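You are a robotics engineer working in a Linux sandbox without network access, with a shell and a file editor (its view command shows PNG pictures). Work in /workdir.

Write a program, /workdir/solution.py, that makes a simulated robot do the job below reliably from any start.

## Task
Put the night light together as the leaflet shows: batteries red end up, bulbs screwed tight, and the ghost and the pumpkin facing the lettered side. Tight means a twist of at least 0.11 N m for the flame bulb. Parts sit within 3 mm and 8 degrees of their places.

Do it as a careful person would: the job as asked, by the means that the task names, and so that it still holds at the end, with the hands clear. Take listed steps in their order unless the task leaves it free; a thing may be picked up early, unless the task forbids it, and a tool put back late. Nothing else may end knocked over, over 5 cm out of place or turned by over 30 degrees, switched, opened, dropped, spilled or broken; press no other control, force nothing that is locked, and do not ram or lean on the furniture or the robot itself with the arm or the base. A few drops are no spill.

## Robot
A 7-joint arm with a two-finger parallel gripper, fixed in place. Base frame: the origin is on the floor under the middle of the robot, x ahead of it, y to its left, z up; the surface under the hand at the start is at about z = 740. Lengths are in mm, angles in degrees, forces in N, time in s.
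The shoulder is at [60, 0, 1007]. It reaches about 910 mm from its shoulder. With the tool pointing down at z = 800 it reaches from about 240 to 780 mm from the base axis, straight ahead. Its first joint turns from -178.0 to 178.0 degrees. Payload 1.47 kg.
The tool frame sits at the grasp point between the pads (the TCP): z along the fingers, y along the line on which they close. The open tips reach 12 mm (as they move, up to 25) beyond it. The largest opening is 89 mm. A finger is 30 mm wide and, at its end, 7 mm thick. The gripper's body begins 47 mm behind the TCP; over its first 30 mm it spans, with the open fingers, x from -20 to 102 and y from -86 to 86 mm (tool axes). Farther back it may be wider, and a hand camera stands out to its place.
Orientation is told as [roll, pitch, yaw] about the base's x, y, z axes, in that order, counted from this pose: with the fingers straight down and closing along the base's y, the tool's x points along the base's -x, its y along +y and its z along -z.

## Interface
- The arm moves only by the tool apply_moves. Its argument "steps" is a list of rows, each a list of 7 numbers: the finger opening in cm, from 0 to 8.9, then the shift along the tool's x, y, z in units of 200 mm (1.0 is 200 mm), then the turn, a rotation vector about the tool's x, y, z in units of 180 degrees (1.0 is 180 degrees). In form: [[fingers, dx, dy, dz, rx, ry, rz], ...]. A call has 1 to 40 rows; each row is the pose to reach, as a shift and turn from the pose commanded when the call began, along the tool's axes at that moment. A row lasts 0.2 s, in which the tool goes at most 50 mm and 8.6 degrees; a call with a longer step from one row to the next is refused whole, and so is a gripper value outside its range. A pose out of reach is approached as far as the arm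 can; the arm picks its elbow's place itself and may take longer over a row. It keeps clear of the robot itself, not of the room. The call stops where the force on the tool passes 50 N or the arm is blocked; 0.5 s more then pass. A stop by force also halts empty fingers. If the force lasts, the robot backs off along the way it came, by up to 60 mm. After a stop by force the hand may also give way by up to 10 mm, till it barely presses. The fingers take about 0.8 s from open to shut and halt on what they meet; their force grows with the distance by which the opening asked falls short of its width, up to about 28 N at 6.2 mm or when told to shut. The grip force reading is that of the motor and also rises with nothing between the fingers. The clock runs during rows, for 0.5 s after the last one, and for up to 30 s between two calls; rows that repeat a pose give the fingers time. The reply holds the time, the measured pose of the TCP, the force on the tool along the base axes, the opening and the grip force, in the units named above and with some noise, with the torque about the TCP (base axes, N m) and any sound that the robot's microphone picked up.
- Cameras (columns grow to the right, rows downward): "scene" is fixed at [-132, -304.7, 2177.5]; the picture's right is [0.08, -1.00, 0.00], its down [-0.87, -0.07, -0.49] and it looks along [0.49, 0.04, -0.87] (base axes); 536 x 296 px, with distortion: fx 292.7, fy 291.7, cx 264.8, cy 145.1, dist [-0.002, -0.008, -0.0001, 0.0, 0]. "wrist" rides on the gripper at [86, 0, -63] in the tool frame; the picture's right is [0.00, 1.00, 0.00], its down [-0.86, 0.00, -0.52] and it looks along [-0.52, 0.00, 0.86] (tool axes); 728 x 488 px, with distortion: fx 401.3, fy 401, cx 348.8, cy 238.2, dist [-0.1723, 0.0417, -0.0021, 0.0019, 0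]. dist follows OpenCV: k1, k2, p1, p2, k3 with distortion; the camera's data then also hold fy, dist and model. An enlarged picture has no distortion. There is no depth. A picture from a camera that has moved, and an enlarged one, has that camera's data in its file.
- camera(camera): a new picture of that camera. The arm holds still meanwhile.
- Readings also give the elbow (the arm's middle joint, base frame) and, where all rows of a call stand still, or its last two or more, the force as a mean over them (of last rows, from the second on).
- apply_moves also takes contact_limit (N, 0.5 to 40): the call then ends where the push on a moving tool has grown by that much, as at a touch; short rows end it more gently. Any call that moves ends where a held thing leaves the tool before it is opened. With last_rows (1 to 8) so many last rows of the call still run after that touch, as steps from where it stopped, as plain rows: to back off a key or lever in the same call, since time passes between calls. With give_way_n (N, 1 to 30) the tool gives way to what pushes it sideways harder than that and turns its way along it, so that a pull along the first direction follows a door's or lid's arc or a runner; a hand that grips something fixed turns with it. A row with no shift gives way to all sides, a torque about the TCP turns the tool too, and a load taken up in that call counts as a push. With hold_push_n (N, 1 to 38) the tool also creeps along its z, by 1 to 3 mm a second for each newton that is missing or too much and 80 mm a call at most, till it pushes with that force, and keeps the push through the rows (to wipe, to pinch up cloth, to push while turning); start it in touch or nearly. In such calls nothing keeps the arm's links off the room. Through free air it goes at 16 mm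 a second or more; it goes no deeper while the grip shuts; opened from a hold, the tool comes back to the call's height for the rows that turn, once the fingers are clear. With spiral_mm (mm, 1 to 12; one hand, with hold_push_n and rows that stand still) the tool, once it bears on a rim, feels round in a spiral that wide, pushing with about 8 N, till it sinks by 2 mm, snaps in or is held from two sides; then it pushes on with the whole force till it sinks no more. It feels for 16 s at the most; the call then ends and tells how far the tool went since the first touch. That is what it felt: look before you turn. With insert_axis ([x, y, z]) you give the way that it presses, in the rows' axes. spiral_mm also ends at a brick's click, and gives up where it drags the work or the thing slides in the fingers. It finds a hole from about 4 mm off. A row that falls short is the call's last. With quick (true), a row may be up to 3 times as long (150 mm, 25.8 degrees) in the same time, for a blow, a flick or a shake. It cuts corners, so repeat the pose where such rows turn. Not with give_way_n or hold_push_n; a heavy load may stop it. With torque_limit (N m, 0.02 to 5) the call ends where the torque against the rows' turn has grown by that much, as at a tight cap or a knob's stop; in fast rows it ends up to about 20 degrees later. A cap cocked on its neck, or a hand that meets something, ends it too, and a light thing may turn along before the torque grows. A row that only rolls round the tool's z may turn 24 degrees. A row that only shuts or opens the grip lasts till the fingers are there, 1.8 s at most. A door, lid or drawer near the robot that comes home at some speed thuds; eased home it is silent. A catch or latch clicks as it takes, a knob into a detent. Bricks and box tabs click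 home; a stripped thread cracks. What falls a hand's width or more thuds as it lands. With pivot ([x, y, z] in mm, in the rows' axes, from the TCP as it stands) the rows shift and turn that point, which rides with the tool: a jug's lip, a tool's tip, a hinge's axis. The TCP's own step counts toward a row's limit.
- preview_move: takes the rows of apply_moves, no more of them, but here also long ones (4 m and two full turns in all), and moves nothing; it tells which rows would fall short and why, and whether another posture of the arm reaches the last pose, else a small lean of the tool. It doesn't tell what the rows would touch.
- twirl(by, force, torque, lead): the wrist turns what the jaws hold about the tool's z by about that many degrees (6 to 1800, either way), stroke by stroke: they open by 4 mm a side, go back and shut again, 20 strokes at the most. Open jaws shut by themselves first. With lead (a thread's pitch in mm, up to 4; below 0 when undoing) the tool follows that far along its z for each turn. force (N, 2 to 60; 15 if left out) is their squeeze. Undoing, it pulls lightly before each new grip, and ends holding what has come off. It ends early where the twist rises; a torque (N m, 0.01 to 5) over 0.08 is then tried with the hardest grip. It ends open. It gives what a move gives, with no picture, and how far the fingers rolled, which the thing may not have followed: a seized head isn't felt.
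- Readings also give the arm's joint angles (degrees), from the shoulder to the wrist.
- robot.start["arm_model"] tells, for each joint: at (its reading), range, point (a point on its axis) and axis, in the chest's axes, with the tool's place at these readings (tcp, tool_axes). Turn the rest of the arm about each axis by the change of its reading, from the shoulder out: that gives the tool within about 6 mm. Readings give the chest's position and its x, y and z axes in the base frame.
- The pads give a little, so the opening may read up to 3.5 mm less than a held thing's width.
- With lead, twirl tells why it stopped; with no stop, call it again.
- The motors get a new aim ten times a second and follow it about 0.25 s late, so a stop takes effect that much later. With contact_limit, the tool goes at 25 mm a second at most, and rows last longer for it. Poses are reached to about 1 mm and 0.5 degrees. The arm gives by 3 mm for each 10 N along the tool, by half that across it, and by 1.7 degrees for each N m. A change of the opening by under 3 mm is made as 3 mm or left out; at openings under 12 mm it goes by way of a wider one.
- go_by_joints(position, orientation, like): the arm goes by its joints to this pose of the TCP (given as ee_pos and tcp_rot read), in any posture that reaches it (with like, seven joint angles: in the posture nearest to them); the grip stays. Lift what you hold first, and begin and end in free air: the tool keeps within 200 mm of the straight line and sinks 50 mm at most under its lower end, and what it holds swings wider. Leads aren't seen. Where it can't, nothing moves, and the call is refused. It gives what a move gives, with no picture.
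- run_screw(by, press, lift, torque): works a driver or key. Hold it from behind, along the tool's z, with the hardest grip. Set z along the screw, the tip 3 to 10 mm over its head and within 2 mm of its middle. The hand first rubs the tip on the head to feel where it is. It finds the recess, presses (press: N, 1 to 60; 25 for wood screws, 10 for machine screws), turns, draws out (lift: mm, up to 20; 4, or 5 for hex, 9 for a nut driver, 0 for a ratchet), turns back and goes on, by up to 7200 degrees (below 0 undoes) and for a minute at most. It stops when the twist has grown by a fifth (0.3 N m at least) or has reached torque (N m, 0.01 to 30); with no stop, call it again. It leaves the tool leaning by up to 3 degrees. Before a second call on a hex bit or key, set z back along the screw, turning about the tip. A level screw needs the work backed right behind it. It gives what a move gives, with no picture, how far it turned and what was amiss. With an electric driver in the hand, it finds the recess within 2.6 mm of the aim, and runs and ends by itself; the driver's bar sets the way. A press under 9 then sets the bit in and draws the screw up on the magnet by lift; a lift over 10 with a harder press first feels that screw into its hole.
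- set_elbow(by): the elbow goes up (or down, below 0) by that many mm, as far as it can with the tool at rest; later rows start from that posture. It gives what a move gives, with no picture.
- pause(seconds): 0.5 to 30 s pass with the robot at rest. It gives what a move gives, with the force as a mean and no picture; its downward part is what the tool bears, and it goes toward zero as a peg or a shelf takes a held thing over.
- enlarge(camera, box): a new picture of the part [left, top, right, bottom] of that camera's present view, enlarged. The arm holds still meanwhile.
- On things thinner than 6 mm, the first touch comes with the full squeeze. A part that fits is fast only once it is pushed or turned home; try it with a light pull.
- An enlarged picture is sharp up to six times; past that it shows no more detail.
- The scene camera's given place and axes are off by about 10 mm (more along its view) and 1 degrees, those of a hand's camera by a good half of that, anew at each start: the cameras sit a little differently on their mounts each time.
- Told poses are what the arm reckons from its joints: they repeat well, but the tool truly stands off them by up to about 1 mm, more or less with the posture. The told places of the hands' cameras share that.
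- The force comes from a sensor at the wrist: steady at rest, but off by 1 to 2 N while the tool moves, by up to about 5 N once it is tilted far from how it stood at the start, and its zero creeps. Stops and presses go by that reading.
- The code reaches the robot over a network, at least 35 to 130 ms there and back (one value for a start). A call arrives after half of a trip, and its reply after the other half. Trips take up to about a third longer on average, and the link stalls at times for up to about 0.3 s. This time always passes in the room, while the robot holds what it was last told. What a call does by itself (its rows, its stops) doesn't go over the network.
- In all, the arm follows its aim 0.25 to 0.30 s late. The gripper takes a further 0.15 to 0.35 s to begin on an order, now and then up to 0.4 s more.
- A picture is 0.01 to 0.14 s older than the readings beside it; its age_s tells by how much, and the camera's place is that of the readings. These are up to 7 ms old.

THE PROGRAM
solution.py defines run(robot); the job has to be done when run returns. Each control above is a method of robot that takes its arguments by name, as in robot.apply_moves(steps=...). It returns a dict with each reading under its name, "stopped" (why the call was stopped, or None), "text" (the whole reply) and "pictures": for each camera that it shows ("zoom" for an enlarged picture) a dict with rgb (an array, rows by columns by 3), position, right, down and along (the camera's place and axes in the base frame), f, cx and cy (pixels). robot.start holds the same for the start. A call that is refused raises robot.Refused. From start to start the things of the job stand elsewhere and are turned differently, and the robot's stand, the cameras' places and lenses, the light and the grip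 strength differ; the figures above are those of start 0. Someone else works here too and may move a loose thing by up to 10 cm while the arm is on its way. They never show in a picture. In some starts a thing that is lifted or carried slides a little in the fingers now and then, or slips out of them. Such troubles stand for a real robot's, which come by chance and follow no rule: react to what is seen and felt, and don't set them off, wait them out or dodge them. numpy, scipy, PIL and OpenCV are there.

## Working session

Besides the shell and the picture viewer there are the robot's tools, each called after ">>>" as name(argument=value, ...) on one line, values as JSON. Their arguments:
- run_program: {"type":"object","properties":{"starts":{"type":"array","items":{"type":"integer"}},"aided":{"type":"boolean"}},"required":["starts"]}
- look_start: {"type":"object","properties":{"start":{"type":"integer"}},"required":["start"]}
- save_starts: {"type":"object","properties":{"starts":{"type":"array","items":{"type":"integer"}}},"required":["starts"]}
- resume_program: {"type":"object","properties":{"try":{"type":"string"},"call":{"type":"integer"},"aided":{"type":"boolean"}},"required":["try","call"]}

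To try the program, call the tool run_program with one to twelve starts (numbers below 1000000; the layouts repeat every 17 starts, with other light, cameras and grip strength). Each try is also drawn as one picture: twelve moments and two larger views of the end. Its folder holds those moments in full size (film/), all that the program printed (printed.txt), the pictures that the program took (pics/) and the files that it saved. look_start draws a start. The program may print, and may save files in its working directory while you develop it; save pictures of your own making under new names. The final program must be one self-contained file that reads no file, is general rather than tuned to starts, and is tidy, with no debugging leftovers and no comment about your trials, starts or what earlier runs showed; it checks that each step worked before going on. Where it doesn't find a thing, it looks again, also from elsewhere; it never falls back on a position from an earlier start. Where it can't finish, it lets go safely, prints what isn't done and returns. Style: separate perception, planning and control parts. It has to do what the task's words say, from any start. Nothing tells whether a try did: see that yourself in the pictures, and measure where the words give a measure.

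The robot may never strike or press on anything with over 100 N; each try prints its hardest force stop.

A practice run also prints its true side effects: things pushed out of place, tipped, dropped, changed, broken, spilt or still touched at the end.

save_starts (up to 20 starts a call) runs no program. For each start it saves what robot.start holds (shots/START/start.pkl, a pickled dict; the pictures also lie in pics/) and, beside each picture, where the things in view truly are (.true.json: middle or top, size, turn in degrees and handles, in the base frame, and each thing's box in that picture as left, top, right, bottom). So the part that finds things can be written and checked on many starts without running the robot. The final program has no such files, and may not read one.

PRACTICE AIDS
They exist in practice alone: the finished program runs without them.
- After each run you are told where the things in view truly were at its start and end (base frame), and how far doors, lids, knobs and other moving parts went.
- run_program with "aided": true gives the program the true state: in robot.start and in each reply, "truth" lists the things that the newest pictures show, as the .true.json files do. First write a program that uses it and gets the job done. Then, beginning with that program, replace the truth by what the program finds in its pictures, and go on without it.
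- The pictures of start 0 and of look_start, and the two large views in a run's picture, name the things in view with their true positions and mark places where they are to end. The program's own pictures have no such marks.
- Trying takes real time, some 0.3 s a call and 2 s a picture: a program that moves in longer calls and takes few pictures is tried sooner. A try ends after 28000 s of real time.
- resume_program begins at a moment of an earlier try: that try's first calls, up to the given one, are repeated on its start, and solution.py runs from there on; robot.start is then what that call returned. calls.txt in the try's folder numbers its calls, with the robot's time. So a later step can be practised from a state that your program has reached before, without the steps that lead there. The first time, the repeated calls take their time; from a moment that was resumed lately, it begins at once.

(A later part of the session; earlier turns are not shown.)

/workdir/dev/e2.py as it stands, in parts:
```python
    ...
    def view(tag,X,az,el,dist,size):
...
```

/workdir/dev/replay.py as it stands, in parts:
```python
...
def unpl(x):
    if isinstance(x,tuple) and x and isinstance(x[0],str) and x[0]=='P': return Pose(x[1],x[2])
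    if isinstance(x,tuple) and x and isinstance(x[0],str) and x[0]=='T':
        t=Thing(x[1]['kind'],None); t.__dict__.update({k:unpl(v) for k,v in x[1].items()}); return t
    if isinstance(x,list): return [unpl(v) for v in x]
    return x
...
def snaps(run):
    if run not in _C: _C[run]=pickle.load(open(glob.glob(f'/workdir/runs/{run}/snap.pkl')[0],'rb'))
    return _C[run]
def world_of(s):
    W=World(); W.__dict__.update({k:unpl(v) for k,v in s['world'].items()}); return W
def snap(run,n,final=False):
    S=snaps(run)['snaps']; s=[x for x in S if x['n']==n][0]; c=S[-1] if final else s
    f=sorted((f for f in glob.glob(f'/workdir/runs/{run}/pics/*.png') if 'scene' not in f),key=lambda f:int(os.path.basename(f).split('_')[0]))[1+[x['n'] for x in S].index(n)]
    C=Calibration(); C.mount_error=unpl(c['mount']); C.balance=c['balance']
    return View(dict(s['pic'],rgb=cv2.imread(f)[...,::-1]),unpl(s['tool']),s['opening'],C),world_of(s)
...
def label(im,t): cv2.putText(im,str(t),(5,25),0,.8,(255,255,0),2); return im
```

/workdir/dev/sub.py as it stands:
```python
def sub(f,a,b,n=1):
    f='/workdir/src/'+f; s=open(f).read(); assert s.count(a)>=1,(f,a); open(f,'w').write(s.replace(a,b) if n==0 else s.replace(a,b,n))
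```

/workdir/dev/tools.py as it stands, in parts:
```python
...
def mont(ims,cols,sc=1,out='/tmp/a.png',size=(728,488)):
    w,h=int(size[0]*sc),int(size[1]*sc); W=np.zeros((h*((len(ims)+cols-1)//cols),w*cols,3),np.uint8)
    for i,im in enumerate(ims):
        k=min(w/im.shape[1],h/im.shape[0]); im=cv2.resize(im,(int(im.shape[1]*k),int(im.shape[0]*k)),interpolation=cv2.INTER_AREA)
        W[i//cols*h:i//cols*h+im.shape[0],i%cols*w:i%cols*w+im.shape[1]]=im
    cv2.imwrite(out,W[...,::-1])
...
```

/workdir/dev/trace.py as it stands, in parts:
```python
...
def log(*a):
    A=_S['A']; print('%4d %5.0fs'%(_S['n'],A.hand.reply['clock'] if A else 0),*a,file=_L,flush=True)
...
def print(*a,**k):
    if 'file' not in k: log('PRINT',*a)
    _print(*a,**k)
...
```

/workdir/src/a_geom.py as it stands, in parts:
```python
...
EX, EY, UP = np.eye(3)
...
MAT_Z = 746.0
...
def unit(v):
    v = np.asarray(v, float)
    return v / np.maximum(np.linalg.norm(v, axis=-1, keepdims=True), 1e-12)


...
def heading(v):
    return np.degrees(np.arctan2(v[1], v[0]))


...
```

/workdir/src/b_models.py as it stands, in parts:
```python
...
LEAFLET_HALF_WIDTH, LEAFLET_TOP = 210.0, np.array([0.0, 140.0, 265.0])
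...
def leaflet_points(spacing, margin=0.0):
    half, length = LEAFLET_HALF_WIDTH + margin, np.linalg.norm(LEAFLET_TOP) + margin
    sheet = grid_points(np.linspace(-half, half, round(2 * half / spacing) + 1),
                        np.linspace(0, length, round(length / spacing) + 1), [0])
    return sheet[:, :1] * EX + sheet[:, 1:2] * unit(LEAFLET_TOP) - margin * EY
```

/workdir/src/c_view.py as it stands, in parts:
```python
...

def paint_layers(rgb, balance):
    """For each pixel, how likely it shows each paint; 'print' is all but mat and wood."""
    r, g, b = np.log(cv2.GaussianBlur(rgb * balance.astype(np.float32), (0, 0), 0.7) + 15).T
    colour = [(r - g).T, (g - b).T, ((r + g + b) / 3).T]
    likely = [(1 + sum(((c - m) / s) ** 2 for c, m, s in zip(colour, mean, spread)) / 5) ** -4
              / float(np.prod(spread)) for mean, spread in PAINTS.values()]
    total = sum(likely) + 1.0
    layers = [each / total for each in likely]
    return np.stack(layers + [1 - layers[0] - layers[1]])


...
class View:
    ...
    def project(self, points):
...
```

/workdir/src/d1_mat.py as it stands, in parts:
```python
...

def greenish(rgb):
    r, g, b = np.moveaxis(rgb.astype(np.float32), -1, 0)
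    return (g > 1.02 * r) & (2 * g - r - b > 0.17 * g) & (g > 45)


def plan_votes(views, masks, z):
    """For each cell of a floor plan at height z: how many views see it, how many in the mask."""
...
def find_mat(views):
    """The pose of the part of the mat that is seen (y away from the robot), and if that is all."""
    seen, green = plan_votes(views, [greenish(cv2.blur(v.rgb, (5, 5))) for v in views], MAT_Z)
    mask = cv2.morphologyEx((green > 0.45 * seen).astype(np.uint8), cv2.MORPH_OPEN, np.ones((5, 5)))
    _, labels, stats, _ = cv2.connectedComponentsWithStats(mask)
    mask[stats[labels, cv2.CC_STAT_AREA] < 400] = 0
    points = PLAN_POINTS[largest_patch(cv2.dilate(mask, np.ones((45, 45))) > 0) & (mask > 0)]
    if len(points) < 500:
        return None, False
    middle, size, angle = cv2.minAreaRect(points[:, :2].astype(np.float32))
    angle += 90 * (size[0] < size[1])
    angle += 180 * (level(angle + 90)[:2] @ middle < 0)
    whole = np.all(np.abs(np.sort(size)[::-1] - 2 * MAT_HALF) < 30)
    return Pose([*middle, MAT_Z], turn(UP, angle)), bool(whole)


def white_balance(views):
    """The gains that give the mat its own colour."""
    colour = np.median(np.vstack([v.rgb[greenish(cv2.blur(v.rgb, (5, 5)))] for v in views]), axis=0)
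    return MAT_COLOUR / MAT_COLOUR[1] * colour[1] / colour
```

View /tmp/a.png

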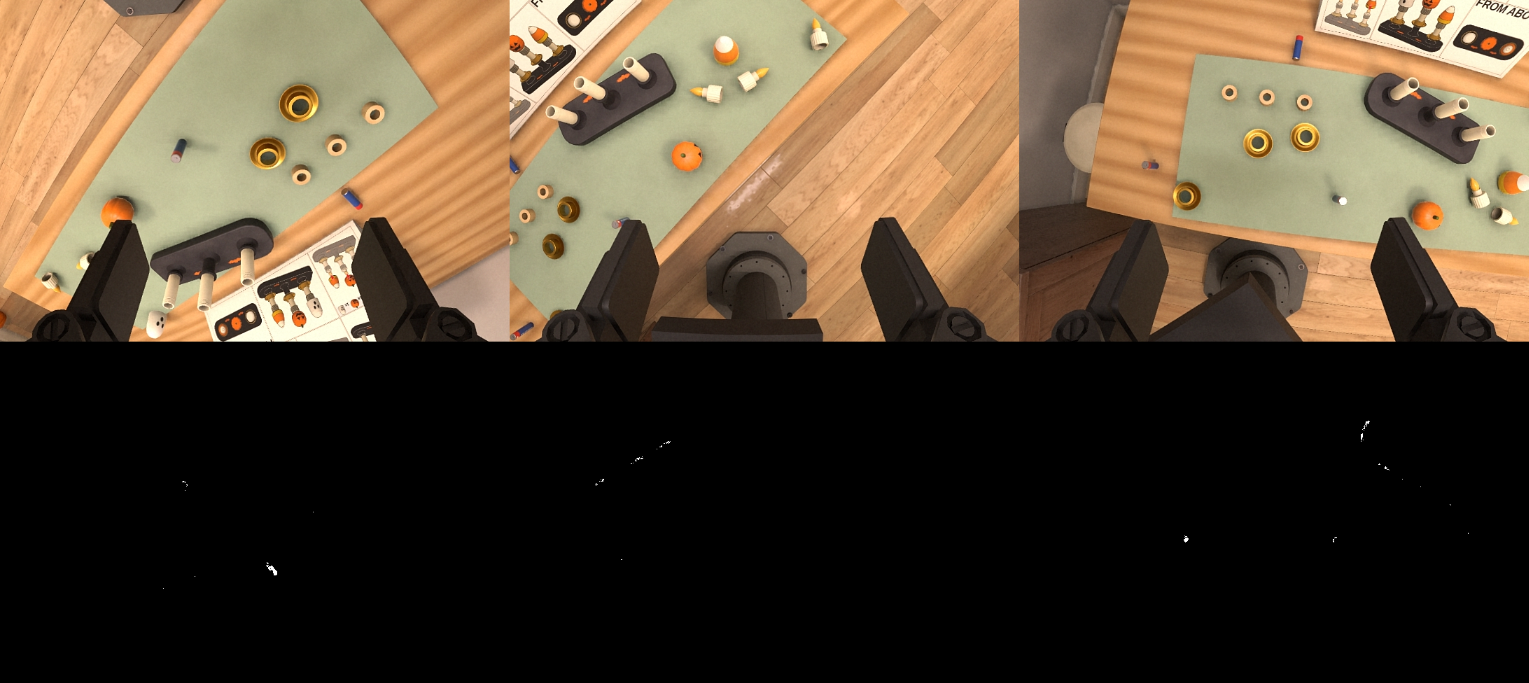

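>>> save_starts(starts=[200,201,202,203,204,205,206,207,208,209,210,211,212,213,214,215,216,217,218,219])

```text
shots/200: start.pkl, pics/000_scene.true.json, pics/000_wrist.true.json
shots/201: start.pkl, pics/000_scene.true.json, pics/000_wrist.true.json
shots/202: start.pkl, pics/000_scene.true.json, pics/000_wrist.true.json
shots/203: start.pkl, pics/000_scene.true.json, pics/000_wrist.true.json
shots/204: start.pkl, pics/000_scene.true.json, pics/000_wrist.true.json
shots/205: start.pkl, pics/000_scene.true.json, pics/000_wrist.true.json
shots/206: start.pkl, pics/000_scene.true.json, pics/000_wrist.true.json
shots/207: start.pkl, pics/000_scene.true.json, pics/000_wrist.true.json
shots/208: start.pkl, pics/000_scene.true.json, pics/000_wrist.true.json
shots/209: start.pkl, pics/000_scene.true.json, pics/000_wrist.true.json
shots/210: start.pkl, pics/000_scene.true.json, pics/000_wrist.true.json
shots/211: start.pkl, pics/000_scene.true.json, pics/000_wrist.true.json
shots/212: start.pkl, pics/000_scene.true.json, pics/000_wrist.true.json
shots/213: start.pkl, pics/000_scene.true.json, pics/000_wrist.true.json
shots/214: start.pkl, pics/000_scene.true.json, pics/000_wrist.true.json
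shots/215: start.pkl, pics/000_scene.true.json, pics/000_wrist.true.json
shots/216: start.pkl, pics/000_scene.true.json, pics/000_wrist.true.json
shots/217: start.pkl, pics/000_scene.true.json, pics/000_wrist.true.json
shots/218: start.pkl, pics/000_scene.true.json, pics/000_wrist.true.json
shots/219: start.pkl, pics/000_scene.true.json, pics/000_wrist.true.json
```

>>> save_starts(starts=[220,221,222,223,224,225,226,227,228,229,230,231,232,233,234,235,236,237,238,239])

```text
shots/220: start.pkl, pics/000_scene.true.json, pics/000_wrist.true.json
shots/221: start.pkl, pics/000_scene.true.json, pics/000_wrist.true.json
shots/222: start.pkl, pics/000_scene.true.json, pics/000_wrist.true.json
shots/223: start.pkl, pics/000_scene.true.json, pics/000_wrist.true.json
shots/224: start.pkl, pics/000_scene.true.json, pics/000_wrist.true.json
shots/225: start.pkl, pics/000_scene.true.json, pics/000_wrist.true.json
shots/226: start.pkl, pics/000_scene.true.json, pics/000_wrist.true.json
shots/227: start.pkl, pics/000_scene.true.json, pics/000_wrist.true.json
shots/228: start.pkl, pics/000_scene.true.json, pics/000_wrist.true.json
shots/229: start.pkl, pics/000_scene.true.json, pics/000_wrist.true.json
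shots/230: start.pkl, pics/000_scene.true.json, pics/000_wrist.true.json
shots/231: start.pkl, pics/000_scene.true.json, pics/000_wrist.true.json
shots/232: start.pkl, pics/000_scene.true.json, pics/000_wrist.true.json
shots/233: start.pkl, pics/000_scene.true.json, pics/000_wrist.true.json
shots/234: start.pkl, pics/000_scene.true.json, pics/000_wrist.true.json
shots/235: start.pkl, pics/000_scene.true.json, pics/000_wrist.true.json
shots/236: start.pkl, pics/000_scene.true.json, pics/000_wrist.true.json
shots/237: start.pkl, pics/000_scene.true.json, pics/000_wrist.true.json
shots/238: start.pkl, pics/000_scene.true.json, pics/000_wrist.true.json
shots/239: start.pkl, pics/000_scene.true.json, pics/000_wrist.true.json
```

>>> save_starts(starts=[240,241,242,243,244,245,246,247,248,249,250,251,252,253,254,255,256,257,258,259])

```text
shots/240: start.pkl, pics/000_scene.true.json, pics/000_wrist.true.json
shots/241: start.pkl, pics/000_scene.true.json, pics/000_wrist.true.json
shots/242: start.pkl, pics/000_scene.true.json, pics/000_wrist.true.json
shots/243: start.pkl, pics/000_scene.true.json, pics/000_wrist.true.json
shots/244: start.pkl, pics/000_scene.true.json, pics/000_wrist.true.json
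shots/245: start.pkl, pics/000_scene.true.json, pics/000_wrist.true.json
shots/246: start.pkl, pics/000_scene.true.json, pics/000_wrist.true.json
shots/247: start.pkl, pics/000_scene.true.json, pics/000_wrist.true.json
shots/248: start.pkl, pics/000_scene.true.json, pics/000_wrist.true.json
shots/249: start.pkl, pics/000_scene.true.json, pics/000_wrist.true.json
shots/250: start.pkl, pics/000_scene.true.json, pics/000_wrist.true.json
shots/251: start.pkl, pics/000_scene.true.json, pics/000_wrist.true.json
shots/252: start.pkl, pics/000_scene.true.json, pics/000_wrist.true.json
shots/253: start.pkl, pics/000_scene.true.json, pics/000_wrist.true.json
shots/254: start.pkl, pics/000_scene.true.json, pics/000_wrist.true.json
shots/255: start.pkl, pics/000_scene.true.json, pics/000_wrist.true.json
shots/256: start.pkl, pics/000_scene.true.json, pics/000_wrist.true.json
shots/257: start.pkl, pics/000_scene.true.json, pics/000_wrist.true.json
shots/258: start.pkl, pics/000_scene.true.json, pics/000_wrist.true.json
shots/259: start.pkl, pics/000_scene.true.json, pics/000_wrist.true.json
```

>>> save_starts(starts=[260,261,262,263,264,265,266,267,268,269,270,271,272,273,274,275,276,277,278,279])

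```text
shots/260: start.pkl, pics/000_scene.true.json, pics/000_wrist.true.json
shots/261: start.pkl, pics/000_scene.true.json, pics/000_wrist.true.json
shots/262: start.pkl, pics/000_scene.true.json, pics/000_wrist.true.json
shots/263: start.pkl, pics/000_scene.true.json, pics/000_wrist.true.json
shots/264: start.pkl, pics/000_scene.true.json, pics/000_wrist.true.json
shots/265: start.pkl, pics/000_scene.true.json, pics/000_wrist.true.json
shots/266: start.pkl, pics/000_scene.true.json, pics/000_wrist.true.json
shots/267: start.pkl, pics/000_scene.true.json, pics/000_wrist.true.json
shots/268: start.pkl, pics/000_scene.true.json, pics/000_wrist.true.json
shots/269: start.pkl, pics/000_scene.true.json, pics/000_wrist.true.json
shots/270: start.pkl, pics/000_scene.true.json, pics/000_wrist.true.json
shots/271: start.pkl, pics/000_scene.true.json, pics/000_wrist.true.json
shots/272: start.pkl, pics/000_scene.true.json, pics/000_wrist.true.json
shots/273: start.pkl, pics/000_scene.true.json, pics/000_wrist.true.json
shots/274: start.pkl, pics/000_scene.true.json, pics/000_wrist.true.json
shots/275: start.pkl, pics/000_scene.true.json, pics/000_wrist.true.json
shots/276: start.pkl, pics/000_scene.true.json, pics/000_wrist.true.json
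shots/277: start.pkl, pics/000_scene.true.json, pics/000_wrist.true.json
shots/278: start.pkl, pics/000_scene.true.json, pics/000_wrist.true.json
shots/279: start.pkl, pics/000_scene.true.json, pics/000_wrist.true.json
```

```bash
cd /workdir; ls shots | wc -l; cat shots/200/pics/000_wrist.true.json | head -c 1500; cat > /tmp/t.py <<'E'
exec(open('/workdir/dev/replay.py').read())
ims=[]
for s in range(200,280):
    ims.append(label(cv2.imread(f'shots/{s}/pics/000_wrist.png')[...,::-1].copy(),s))
mont(ims,10,.27)
E
python3 /tmp/t.py
```

```text
114
{"time_s": 0.0, "things": [{"name": "candle stand", "centre": [505.0, 320.0, 809.0], "size": [250.0, 90.0, 127.0], "yaw": 152.0, "tilt": 0, "foot_top_z": [746.0, 873.0], "box": [554, 105, 741, 313]}, {"name": "drip collar", "centre": [341.0, 303.0, 755.0], "size": [54.0, 54.0, 18.0], "yaw": -19.0, "tilt": 0, "foot_top_z": [746.0, 764.0], "box": [647, 41, 699, 99]}, {"name": "drip collar", "centre": [157.0, 445.0, 755.0], "size": [54.0, 54.0, 18.0], "yaw": 41.0, "tilt": 0, "foot_top_z": [746.0, 764.0]}, {"name": "drip collar", "centre": [186.0, 366.0, 755.0], "size": [54.0, 54.0, 18.0], "yaw": 28.0, "tilt": 0, "foot_top_z": [746.0, 764.0]}, {"name": "ghost shade", "centre": [789.0, 163.0, 773.0], "size": [47.0, 45.0, 60.0], "yaw": -103.0, "tilt": 8, "foot_top_z": [739.0, 807.0], "box": [464, 355, 499, 401]}, {"name": "pumpkin shade", "centre": [588.0, 59.0, 774.0], "size": [54.0, 51.0, 57.0], "yaw": 16.0, "tilt": 0, "foot_top_z": [746.0, 803.0], "box": [410, 250, 457, 298]}, {"name": "candy corn shade", "centre": [833.0, 82.0, 777.0], "size": [48.0, 46.0, 62.0], "yaw": 74.0, "tilt": 0, "foot_top_z": [746.0, 808.0], "box": [413, 378, 445, 421]}, {"name": "flame bulb", "centre": [528.0, 1.0, 761.0], "size": [31.0, 31.0, 60.0], "yaw":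 -119.0, "tilt": 90, "foot_top_z": [746.0, 777.0], "box": [365, 216, 418, 251]}, {"name": "flame bulb", "centre": [744.0, -2.0, 761.0], "size": [31.0, 31.0, 60.0], "yaw": 1.0, "tilt": 90, "foot_top_z": [746.0, 777.0], "box": [369, 335, 391, 371]}, {"
```

View /tmp/a.png

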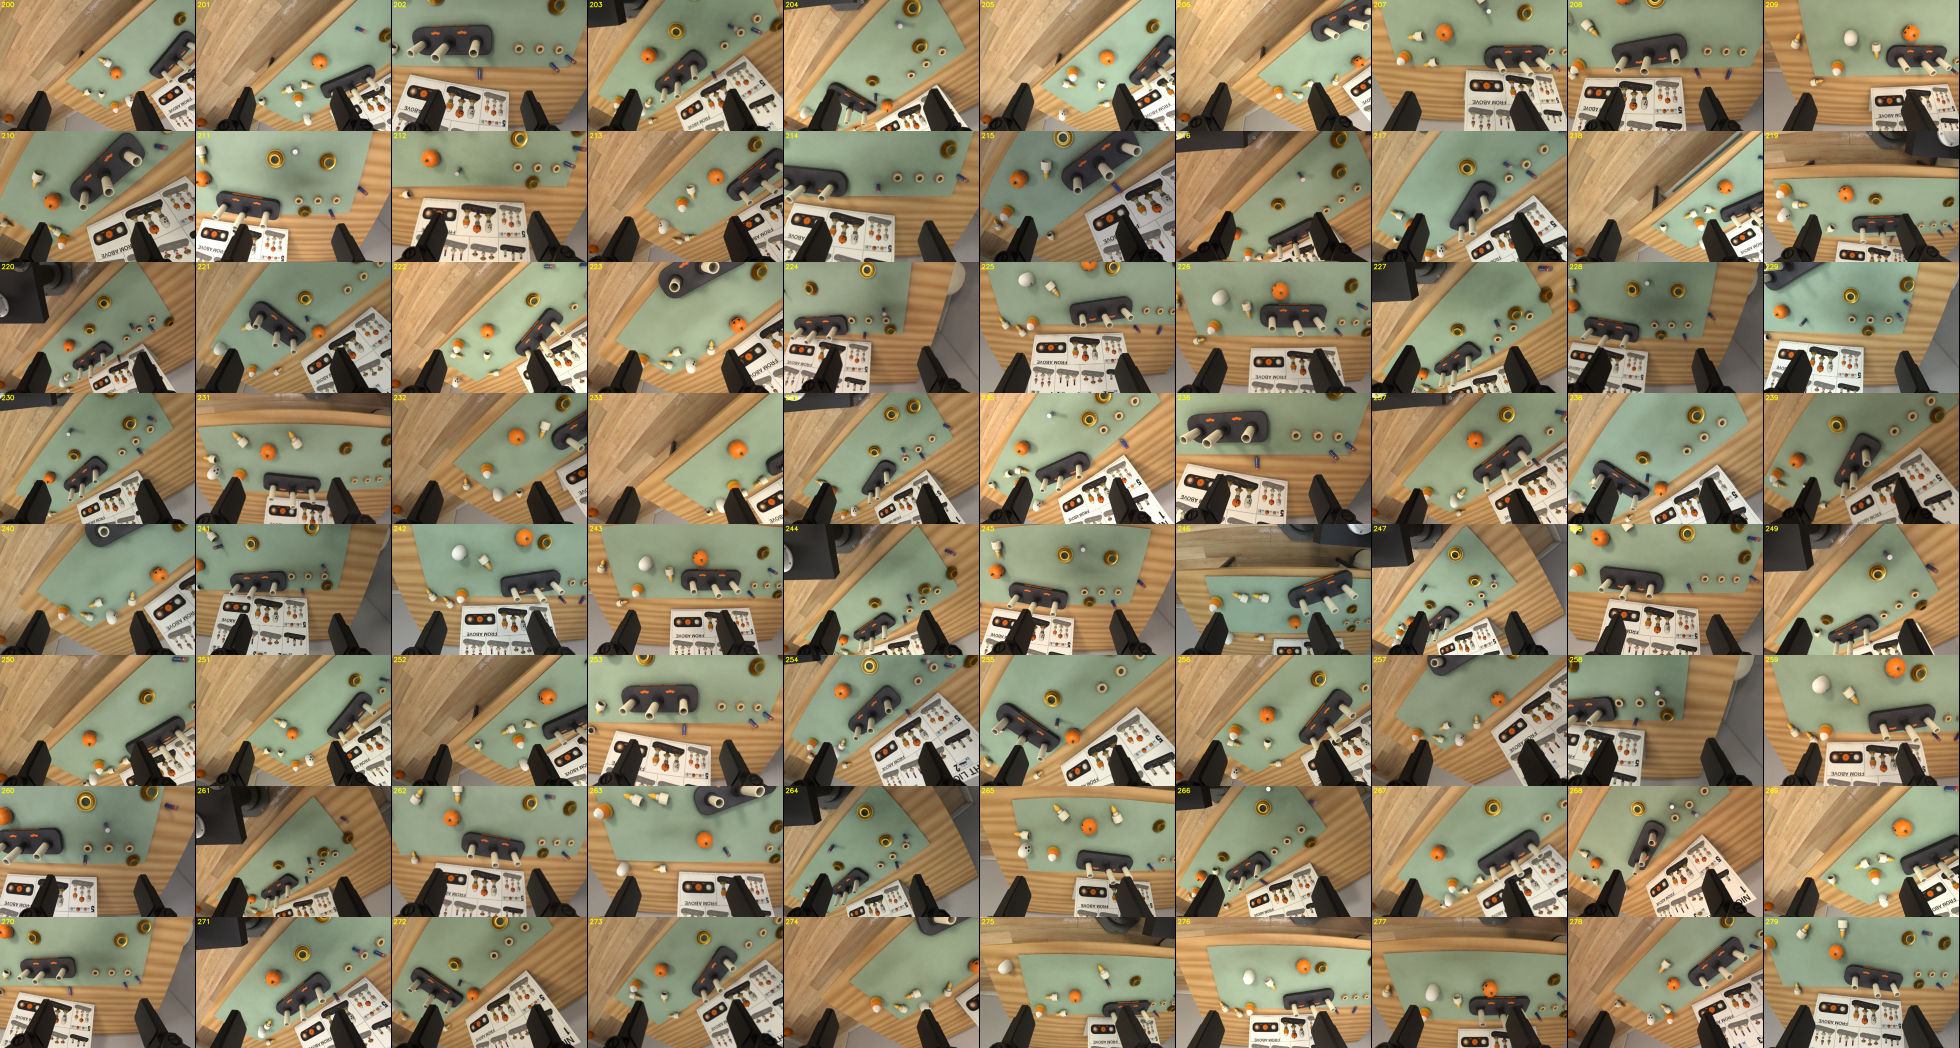

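```bash
cd /workdir; cat > /tmp/t.py <<'E'
exec(open('/workdir/dev/replay.py').read())
def chroma(rgb):
    r,g,b=np.log(cv2.blur(rgb,(5,5)).astype(np.float32)+15).T
    return (r-g).T,(g-b).T,((r+g+b)/3).T
fs=[(s,f'shots/{s}/pics/000_wrist.png') for s in sorted(map(int,os.listdir('shots')))]+[(31,'runs/019_start31/pics/000_wrist.png')]
M=[];O=[]
for s,f in fs:
    a,b,v=chroma(cv2.imread(f)[...,::-1]); k=v>4.3
    H,ea,eb=np.histogram2d(a[k],b[k],bins=(np.arange(-.5,.6,.01),np.arange(-.3,.8,.01)))
    H=cv2.GaussianBlur(H,(0,0),1.5); S=cv2.blur(H,(7,7))*49/a.size
    pk=np.argwhere((H>=cv2.dilate(H,np.ones((7,7))))&(S>.01))
    P=[(ea[i]+.005,eb[j]+.005,S[i,j]) for i,j in pk]
    P.sort(key=lambda p:2*p[0]-p[1])
    m=P[0]; mv=np.median(v[(abs(a-m[0])<.03)&(abs(b-m[1])<.03)])
    M.append((s,*m,mv)); O+= [(s,p[0]-m[0],p[1]-m[1],p[2],p[0],p[1]) for p in P[1:]]
M=np.array(M);O=np.array(O)
im=np.full((800,1000,3),255,np.uint8)
f=lambda a,b:(int((a+.4)*1000),int(800-(b+.2)*1000))
for x in np.arange(-.4,.6,.1): cv2.line(im,f(x,-1),f(x,1),(220,)*3); cv2.line(im,f(-1,x),f(1,x),(220,)*3); cv2.putText(im,'%.1f'%x,f(x,-.19),0,.5,(0,0,0)); cv2.putText(im,'%.1f'%x,f(-.39,x),0,.5,(0,0,0))
for m in M: cv2.circle(im,f(m[1],m[2]),4,(0,160,0),-1)
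for o in O: cv2.circle(im,f(o[4],o[5]),2+int(o[3]*10),(0,0,200),-1)
cv2.imwrite('/tmp/a.png',im)
for j in (1,2,3,4):
    o=M[np.argsort(M[:,j])]; print(j,[(int(x[0]),round(x[j],2)) for x in o[:5]],[(int(x[0]),round(x[j],2)) for x in o[-5:]])
E
python3 /tmp/t.py | sed 's/np.float64//g'
```

```text
1 [(229, (-0.15)), (246, (-0.15)), (8, (-0.14)), (14, (-0.13)), (110, (-0.13))] [(216, (-0.05)), (16, (-0.04)), (7, (-0.04)), (268, (-0.03)), (31, (0.01))]
2 [(215, (0.12)), (246, (0.13)), (115, (0.14)), (8, (0.14)), (238, (0.14))] [(106, (0.22)), (16, (0.22)), (31, (0.22)), (7, (0.23)), (2, (0.23))]
3 [(218, (0.14)), (206, (0.15)), (103, (0.16)), (104, (0.17)), (116, (0.18))] [(279, (0.38)), (259, (0.38)), (262, (0.39)), (3, (0.39)), (211, (0.39))]
4 [(228, (4.81)), (108, (4.88)), (239, (4.88)), (215, (4.91)), (220, (4.91))] [(222, (5.24)), (276, (5.25)), (218, (5.27)), (206, (5.28)), (205, (5.29))]
```

View /tmp/a.png

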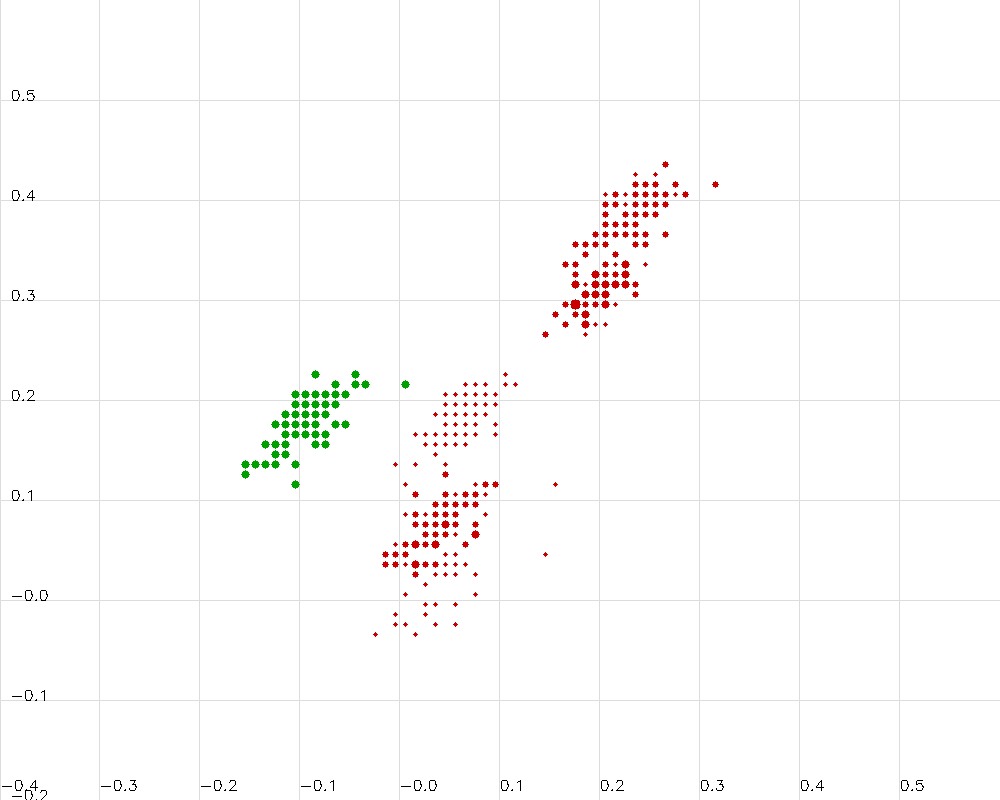

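```bash
cd /workdir; grep -n "greenish" src/* dev/*.py; cat > /tmp/e.py <<'E'
exec(open('/workdir/dev/sub.py').read())
sub('c_view.py','''def paint_layers(rgb, balance):
    """For each pixel, how likely it shows each paint; 'print' is all but mat and wood."""
    r, g, b = np.log(cv2.GaussianBlur(rgb * balance.astype(np.float32), (0, 0), 0.7) + 15).T
    colour = [(r - g).T, (g - b).T, ((r + g + b) / 3).T]
''','''def log_colour(rgb, blur):
    r, g, b = np.moveaxis(np.log(cv2.GaussianBlur(np.float32(rgb), (0, 0), blur) + 15), -1, 0)
    return np.stack([r - g, g - b, (r + g + b) / 3])


def paint_layers(rgb, balance):
    """For each pixel, how likely it shows each paint; 'print' is all but mat and wood."""
    colour = log_colour(rgb * balance, 0.7)
''')
sub('d1_mat.py','''def greenish(rgb):
    r, g, b = np.moveaxis(rgb.astype(np.float32), -1, 0)
    return (g > 1.02 * r) & (2 * g - r - b > 0.17 * g) & (g > 45)
''','''def mat_masks(views):
    """The pixels in the greenest of the colours that cover much of these views."""
    red, yellow, light = np.stack([log_colour(view.rgb, 1.5) for view in views], axis=1)
    counts, reds, yellows = np.histogram2d(red[light > 4.3], yellow[light > 4.3], 80,
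                                           [(-0.4, 0.4), (-0.2, 0.6)])
    counts = cv2.GaussianBlur(counts, (0, 0), 1.5)
    i, j = np.nonzero((counts >= cv2.dilate(counts, np.ones((7, 7)))) & (counts > red.size / 2000))
    mat_red, mat_yellow = min(zip(reds[i], yellows[j]), default=(-0.1, 0.17),
                              key=lambda colour: 2 * colour[0] - colour[1])
    return ((np.abs(red - mat_red) < 0.075) & (light > 4.0)
            & (yellow - red > max(mat_yellow - mat_red - 0.09, 0.1)))
''')
sub('d1_mat.py','''plan_votes(views, [greenish(cv2.blur(v.rgb, (5, 5))) for v in views], MAT_Z)''','''plan_votes(views, mat_masks(views), MAT_Z)''')
sub('d1_mat.py','''    colour = np.median(np.vstack([v.rgb[greenish(cv2.blur(v.rgb, (5, 5)))] for v in views]), axis=0)
''','''    colour = np.median(np.array([view.rgb for view in views])[mat_masks(views)], axis=0)
''')
E
python3 /tmp/e.py; cat > /tmp/t.py <<'E'
exec(open('/workdir/dev/replay.py').read())
class V: pass
ims=[]
fs=[(s,f'shots/{s}/pics/000_wrist.png') for s in (229,246,8,215,216,16,7,268,228,239,222,218,206,211,258)]+[(31,'runs/019_start31/pics/000_wrist.png')]
for s,f in fs:
    v=V(); v.rgb=cv2.imread(f)[...,::-1].copy(); m=mat_masks([v])[0]; im=v.rgb.copy(); im[m]=(im[m]*[1,.3,1]).astype(np.uint8)+np.uint8([0,0,60])*(im[m][:,2:]<190); ims.append(label(im,s))
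mont(ims,4,.5)
for d in sorted(glob.glob('runs/01[89]*')):
    run=os.path.basename(d); S=snaps(run)['snaps']; vs=[snap(run,s['n'])[0] for s in S[:6] if s['pic']['f']<450]
    m,w=find_mat(vs); W=world_of(S[-1]); print(run,w,m and m.p,W.mat and (m.p-W.mat.p,round(heading(m.R[:,0])-heading(W.mat.R[:,0]),1)),white_balance(vs),S[-1]['balance'])
E
python3 /tmp/t.py
```

```text
src/d1_mat.py:6:def greenish(rgb):
src/d1_mat.py:31:    seen, green = plan_votes(views, [greenish(cv2.blur(v.rgb, (5, 5))) for v in views], MAT_Z)
src/d1_mat.py:47:    colour = np.median(np.vstack([v.rgb[greenish(cv2.blur(v.rgb, (5, 5)))] for v in views]), axis=0)
018_start13 True [466.33 226.36 746.  ] (array([ 4.83, -4.64,  0.  ]), np.float64(0.4)) [0.98 1.   1.03] [0.98 1.   1.03]
018_start17 True [506.5 207.  746. ] None [1.   1.   1.02] [1. 1. 1.]
018_start20 True [ 394.85 -210.1   746.  ] (array([-8.35, -4.62,  0.  ]), np.float64(-0.1)) [1.01 1.   1.02] [1.01 1.   1.02]
018_start22 True [ 448.3  -120.04  746.  ] (array([-1.35, -9.35,  0.  ]), np.float64(0.2)) [0.96 1.   1.04] [0.96 1.   1.04]
018_start23 True [379. 321. 746.] (array([-16.5,   9. ,   0. ]), np.float64(0.0)) [0.97 1.   1.  ] [0.97 1.   1.  ]
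018_start24 True [ 452.5 -207.   746. ] (array([4.5, 1.5, 0. ]), np.float64(0.0)) [0.95 1.   1.06] [0.95 1.   1.05]
018_start26 True [434.05 268.26 746.  ] (array([-1.34,  0.2 ,  0.  ]), np.float64(0.0)) [0.98 1.   1.03] [0.98 1.   1.03]
018_start29 True [474.77 313.62 746.  ] (array([-0.3 ,  3.24,  0.  ]), np.float64(0.6)) [0.96 1.   1.03] [0.97 1.   1.03]
018_start32 True [ 395.5 -219.   746. ] (array([ -3. , -10.5,   0. ]), np.float64(0.0)) [1.01 1.   0.99] [1.02 1.   0.99]
018_start33 True [328.  373.5 746. ] (array([ 3.75, -6.75,  0.  ]), np.float64(0.0)) [1.   1.   1.01] [0.99 1.   1.02]
018_start8 True [ 443.89 -104.77  746.  ] (array([4.49, 2.72, 0.  ]), np.float64(-0.4)) [1.06 1.   0.96] [1.05 1.   0.96]
019_start17 True [508. 204. 746.] (array([ 5.25, -0.75,  0.  ]), np.float64(0.0)) [1.   1.   1.02] [1.01 1.   1.02]
019_start18 True [512.84 238.59 746.  ] (array([-1.47,  2.6 ,  0.  ]), np.float64(0.2)) [0.94 1.   1.05] [0.94 1.   1.06]
019_start19 True [425.67 275.68 746.  ] (array([-2.83,  1.18,  0.  ]), np.float64(-0.4)) [0.97 1.   1.04] [0.97 1.   1.04]
019_start21 True [ 445.  -160.5  746. ] (array([-4.5,  0. ,  0. ]), np.float64(0.0)) [1.   1.   0.98] [1.   1.   0.98]
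019_start25 True [ 436.66 -104.96  746.  ] (array([-2.45,  0.73,  0.  ]), np.float64(-0.4)) [1.04 1.   0.99] [1.04 1.   0.98]
019_start27 True [ 459.9  -166.25  746.  ] (array([ 8.9 , -1.25,  0.  ]), np.float64(-0.3)) [1.01 1.   0.98] [1.01 1.   0.97]
019_start28 True [430.82 274.19 746.  ] (array([ 1.57, -1.06,  0.  ]), np.float64(0.5)) [0.97 1.   1.02] [0.96 1.   1.03]
019_start30 True [465.15 233.22 746.  ] (array([1.45, 1.48, 0.  ]), np.float64(0.4)) [1.01 1.   0.98] [1.01 1.   0.98]
019_start31 True [543.82 235.31 746.  ] None [0.89 1.   1.04] [1. 1. 1.]
019_start33 True [328.  373.5 746. ] (array([ 3.75, -6.75,  0.  ]), np.float64(0.0)) [1.   1.   1.01] [1.   1.   1.02]
019_start34 True [500.5 204.  746. ] (array([0., 0., 0.]), np.float64(0.0)) [1.   1.   0.99] [1.   1.   0.99]
019_start35 True [516.72 230.87 746.  ] (array([ 2.75, -4.19,  0.  ]), np.float64(-0.0)) [1.01 1.   0.97] [1.   1.   0.97]
```

View /tmp/a.png

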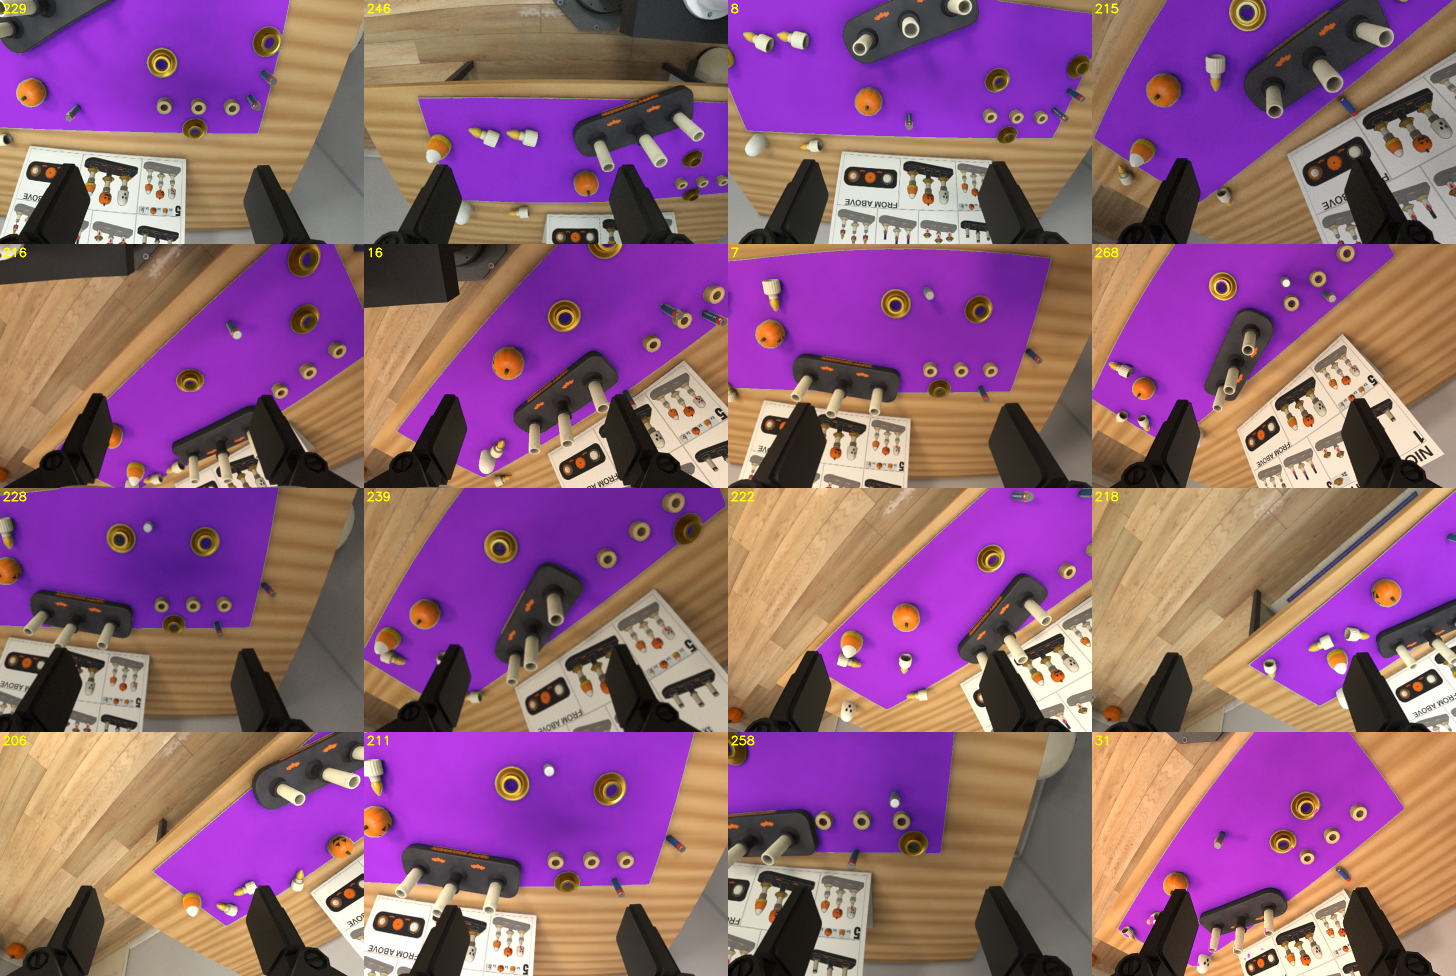

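```bash
cd /workdir; grep -B5 -A8 "missed" runs/019_start21/dev.log | cut -c1-200; echo; grep -B14 -A16 "turned by" runs/019_start25/dev.log | cut -c1-200;  echo; grep -B6 -A6 "slipped" runs/019_start28/dev.log | cut -c1-200
```

```text
 248   666s  candle 0.93 [-0.3 -0.1  0.2]
 248   666s  on_tube bulb True 0.96 [ -0.1  -0.6 -12.2] err [ 0.9 -0.4  0.8] tilt 0/0
 248   666s STEP bulb 1 real 1182 cpu 58
 248   666s GRASP bulb 1 ('bulb', 'PARK', 'cost 8.3 skew -30 lean 20 pitch 70', array([ 632.7, -507.7,  754.8]))
 251   680s  relocate bulb True 0.78 [-2.2 -0.9 -4.9] err [-0.3 -0.7 -2.4] tilt 85/90
 255   688s PRINT bulb, middle tube: the fingers missed the bulb
 255   688s STEP bulb 1 real 1204 cpu 64
 255   688s GRASP bulb 1 ('bulb', 'PARK', 'cost 9.2 skew -30 lean 25 pitch -60', array([ 630.7, -508.7,  752.6]))
 259   704s  relocate bulb True 0.99 [1.1 0.4 5.3] err [ 0.5 -0.1  0.2] tilt 90/90
 265   716s PRINT bulb, middle tube: the fingers missed the bulb
 265   716s STEP bulb 1 real 1231 cpu 68
 265   716s GRASP bulb 1 ('bulb', 'PARK', 'cost 8.5 skew -30 lean 16 pitch -80', array([ 631.5, -508.1,  755.2]))
 268   729s  relocate bulb True 0.96 [  1.1 -12.   -0. ] err [ 0.6  0.8 -0.8] tilt 90/90
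 268   729s GRASP bulb 1 ('bulb', 'fit', 'cost 3.8 skew 0 lean 50 pitch 40', array([ 630.6, -515.2,  755.2]))
 273   745s  relocate bulb True 0.93 [ 0.1 -0.8  1.1] err [ 0.8 -0.   0.2] tilt 90/90
 277   754s  grip 30.4 21.3 [-0.6  0.5  0. ] [-63.4  76.3  27.6  45.5  28.7  52.2 -90.6]
 282   765s  in_hand True 0.9 [-2.8  0.3  1.5] 1.7
 282   765s  stand True 0.87 [ 0.3  1.  -0.7]

 324   916s  stand True 0.81 [ 0.1  0.1 -0.3]
 326   918s  in_hand True 0.5 [0.  0.7 0.1] 0.2
 326   918s  face ghost False 0 err [ 0.2  2.1 -0.4] tilt 0/1 yaw 4
 326   918s  candle 0.92 [ 0.5 -0.  -0.3]
 329   926s  lower True [-0.3  0.2 11.6] [0.  0.  0.2] [ 22.4 -49.  -11.2 168.8 -30.8  63.7 -72.1]
 332   929s  candle 0.9 [ 0.5 -0.2 -0.1]
 332   929s  on_tube ghost True 0.97 [-1.2  0.5 12. ] err [0.6 1.8 1.1] tilt 0/0 yaw 6
 332   929s  face ghost False 0 err [0.6 1.8 1.1] tilt 0/0 yaw 6
 336   945s  candle 0.85 [-0.1 -0.3  0.5]
 336   945s  on_tube ghost True 1.0 [-0. -1. 12.] err [-0.5 -0.1  1.5] tilt 0/0 yaw 6
 336   945s  face ghost True -6 err [-0.5 -0.1  1.5] tilt 0/0 yaw -0
 338   947s  candle 0.88 [0.1 0.  0.3]
 338   947s  on_tube ghost True 1.0 [-0.  -1.  11.9] err [-0.4 -0.1  1.7] tilt 0/0 yaw -0
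 338   947s  face ghost True 0 err [-0.4 -0.1  1.7] tilt 0/0 yaw -0
 338   947s PRINT ghost, left tube: the ghost is turned by -6 degrees
 338   947s STEP ghost 0 real 1489 cpu 64
 338   947s GRASP ghost 0 ('ghost', 'fit', 'cost 3.4 skew 0 lean 0 pitch 0', array([296.6, -24.1, 891.7]))
 340   951s  relocate ghost True 1.0 [ 0.8 -0.1 -0.5] err [ 0.4 -0.1  1.2] tilt 0/0 yaw -0
 344   960s  grip 46.1 21.3 [-0.5 -0.2  0.2] [ -1.7 -45.2  -4.1 166.4  -3.7  58.9 126.5]
 348   965s  in_hand True 0.96 [-0.1  0.3  0.9] 0.3
 348   965s  face ghost True -1 err [ 0.3  0.6 -0.1] tilt 1/1 yaw -1
 348   965s  stand True 0.83 [ 0.   0.5 -1. ]
 350   966s  in_hand True 1.0 [ 0.2  0.4 -0.2] 0.1
 350   966s  face ghost True 0 err [-0.6 -0.1  0.4] tilt 0/0 yaw -1
 350   966s  candle 0.89 [-0.  -0.1  0.1]
 353   974s  lower True [ 0.8 -0.1 11.7] [-0.9  0.   0.7] [  0.7 -46.   -6.7 166.8  -6.   58.6 120.7]
 356   977s  candle 0.83 [ 0.3 -0.4  0.5]
 356   977s  on_tube ghost True 1.0 [ 0.7 -0.4 11.9] err [0.4 0.4 1.1] tilt 0/0 yaw -2
 356   977s  face ghost True 1 err [0.4 0.4 1.1] tilt 0/0 yaw -1
 356   977s STEP corn 2 real 1529 cpu 66
 356   977s GRASP corn 2 ('corn', 'fit', 'cost 0.2 skew 0 lean 1 pitch 0', array([ 383.9, -507.7,  778.8]))

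 128   260s  on_tube battery True 0.72 [  0.   -0.1 -43. ] err [0.7 0.7 2.4] tilt 0/0
 128   260s STEP battery 1 real 488 cpu 47
 128   260s GRASP battery 1 ('battery', 'PARK', 'cost 8.2 skew 15 lean 8 pitch 90', array([543.3, 433.2, 748.2]))
 132   282s  relocate battery True 0.73 [ 0.4 -0.4 -1.3] err [-0.6  0.1  0.7] tilt 91/90
 136   291s  grip 12.2 22.8 [-4.7  1.   3.2] [ 45.8  47.7  -9.7  79.4  16.9  57.8 149. ]
 138   292s   stop apply_moves stopped in row 4: the held thing left the tool; the commanded pose is now the measured one [0.3, 0.7, -0.8] [('heard', 'thud')]
 139   295s PRINT battery, middle tube: the battery slipped out of the fingers
 139   295s STEP battery 1 real 531 cpu 61
 141   298s  candle 0.69 [-1.   0.3  0.4]
 141   298s  on_tube battery False 0.69 [  0.   -0.1 -43. ] err [ 46.4 -63.2  27.8] tilt 0/0
 146   311s  find_stand 2 0.88 (array([448.6, 353. , 747.7]), np.float64(-53.1))
 146   311s  parts 2 [('battery', [-68.0, 188.0], 94)] missing []
 146   311s GRASP battery 1 ('battery', 'PARK', 'cost 6.8 skew 15 lean 9 pitch 90', array([514.1, 455.6, 747.5]))
--
 160   362s  in_hand True 0.54 [ 0.5  0.9 -0.6] 0.4
 163   366s   stop apply_moves stopped in row 10: the force on the tool changed by as much as was asked; the commanded po [0.3, 0.3, -0.1] 
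 166   372s GRASP battery 1 ('battery', 'fit', 'cost 5.6 skew 0 lean 50 pitch 40', array([167.9, 466.1, 752.3]))
 169   380s  relocate battery True 0.89 [-2.2 -2.1 -0.3] err [-0.3 -0.1 -0.6] tilt 89/90
 173   388s  grip 13.7 17.0 [-0.1 -0.2  0.1] [  48.8   39.5    9.6  101.8   35.3   72.8 -143.1]
 174   388s   stop apply_moves stopped in row 4: the held thing left the tool; the commanded pose is now the measured one [-0.3, -0.4, -0.6] 
 175   390s PRINT battery, middle tube: the battery slipped out of the fingers
 175   390s STEP battery 1 real 638 cpu 71
 177   394s  candle 0.96 [-0.5  0.2 -0.4]
 177   394s  on_tube battery False 0.96 [  0.1  -0.  -43. ] err [ 273.1 -111.   103.3] tilt 0/90
 181   406s  untwist [ 39.8 -26.3  50.4 134.2  -3.9  38.9  49. ] [ 90.  -17.9   5.6 123.8 -27.4  54.5  63.1]
 185   410s  find_stand 2 0.92 (array([447.6, 353.3, 746.7]), np.float64(-53.0))
 185   410s  parts 2 [('battery', [-314.0, -46.0], 90)] missing []
--
 302   795s   stop apply_moves stopped in row 11: the force on the tool changed by as much as was asked; the commanded po [0.4, 0.8, 0.8] 
 305   802s GRASP bulb 1 ('bulb', 'fit', 'cost 2.8 skew 0 lean 60 pitch 30', array([620.3, 155.3, 761.6]))
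 309   815s  untwist [ 57.   65.5 -48.4  49.8 -11.5 102.3 110.7] [ 40.3   8.5   0.   99.  -45.5 112.5 128. ]
 312   823s  relocate bulb True 0.96 [ 2.5 -1.3  1.9] err [-0.1  0.   1.4] tilt 90/90
 316   832s  grip 31.0 22.3 [ 0.2 -0.  -0.2] [ 35.5  64.1  -4.4  62.2 -43.5  93.3 135.8]
 317   832s   stop apply_moves stopped in row 4: the held thing left the tool; the commanded pose is now the measured one [0.2, 0.7, 0.3] 
 318   834s PRINT bulb, middle tube: the bulb slipped out of the fingers
 318   834s STEP bulb 1 real 1294 cpu 87
 320   838s  candle 1.0 [0.2 0.4 0.3]
 320   838s  on_tube bulb False 0.15 [-0. -0. -6.] err [ 48.1 -62.3  32.6] tilt 0/0
 324   850s  untwist [ 56.  -17.4 -38.  133.6   7.   30.7 -33.8] [ 17.3 -16.1  -2.3 124.1  21.3  44.5 -41.9]
 328   854s  find_stand 2 0.92 (array([448.3, 353.1, 745.9]), np.float64(-53.0))
 328   854s  parts 2 [('bulb', [218.0, 52.0], 110)] missing []
```

```bash
cd /workdir; grep -h "heard" runs/01[5-9]*/dev.log | sed 's/.*heard//' | sort | uniq -c; ls pics | head -30; ls runs | head -30; ls dev
```

```text
      3 ', 'thud')]
002_start1
003_start2
004_start9
005_start9
006_start10
007_start10
008_start10
009_start10
010_start10
011_start0
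011_start3
012_start1
012_start11
012_start12
012_start14
012_start15
012_start16
012_start4
012_start5
012_start7
013_start11
014_start10
015_start1
015_start11
015_start14
015_start4
017_start11
017_start13
017_start14
017_start2
ba.py
base.py
data.py
e1.py
e2.py
e3.py
e4.py
e5.py
e5lib.py
e6.py
e7.py
e8.py
e9.py
fit0.py
fit1.py
fit2.py
mk.sh
mont.py
replay.py
sub.py
t_cal.py
t_face.py
t_false.py
t_find.py
t_plan.py
t_stress.py
t_survey.py
t_true.py
tools.py
trace.py
xlib.py
```

```bash
cd /workdir; cat > /tmp/t.py <<'E'
exec(open('/workdir/dev/replay.py').read())
best=[]
for d in sorted(glob.glob('runs/019*')):
    run=os.path.basename(d)
    for s in snaps(run)['snaps']:
        if s['world']['leaflet'] is None or s['pic']['f']>450: continue
        L=unpl(s['world']['leaflet']); p=s['pic']; eye=np.array(p['position']); pts=L(leaflet_points(30))
        q=(pts-eye)@np.array([p['right'],p['down'],p['along']]).T
        ok=(q[:,2]>0)&(abs(q[:,0]/q[:,2])<.9)&(q[:,1]/q[:,2]>-.6)&(q[:,1]/q[:,2]<.2)
        n=L.R@unit(np.cross(EX,LEAFLET_TOP)); best.append((np.sum(ok*(unit(eye-pts)@n)/np.sum((eye-pts)**2,1))*(ok.mean()>.85),run,s['n']))
best.sort(reverse=True); print(best[:3])
ims=[]
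for _,run,n in best[:1]:
    v,W=snap(run,n); xs,ys=np.meshgrid(np.arange(-215,215,.35),np.arange(305,-5,-.35))
    P=W.leaflet(xs[...,None]*EX+ys[...,None]*unit(LEAFLET_TOP)); px=v.project(P).astype(np.float32)
    cv2.imwrite('/tmp/a.png',cv2.remap(v.rgb,px[...,0],px[...,1],cv2.INTER_CUBIC)[...,::-1])
E
python3 /tmp/t.py
```

```text
[(np.float64(0.0), '019_start35', 398), (np.float64(0.0), '019_start35', 396), (np.float64(0.0), '019_start35', 389)]
```

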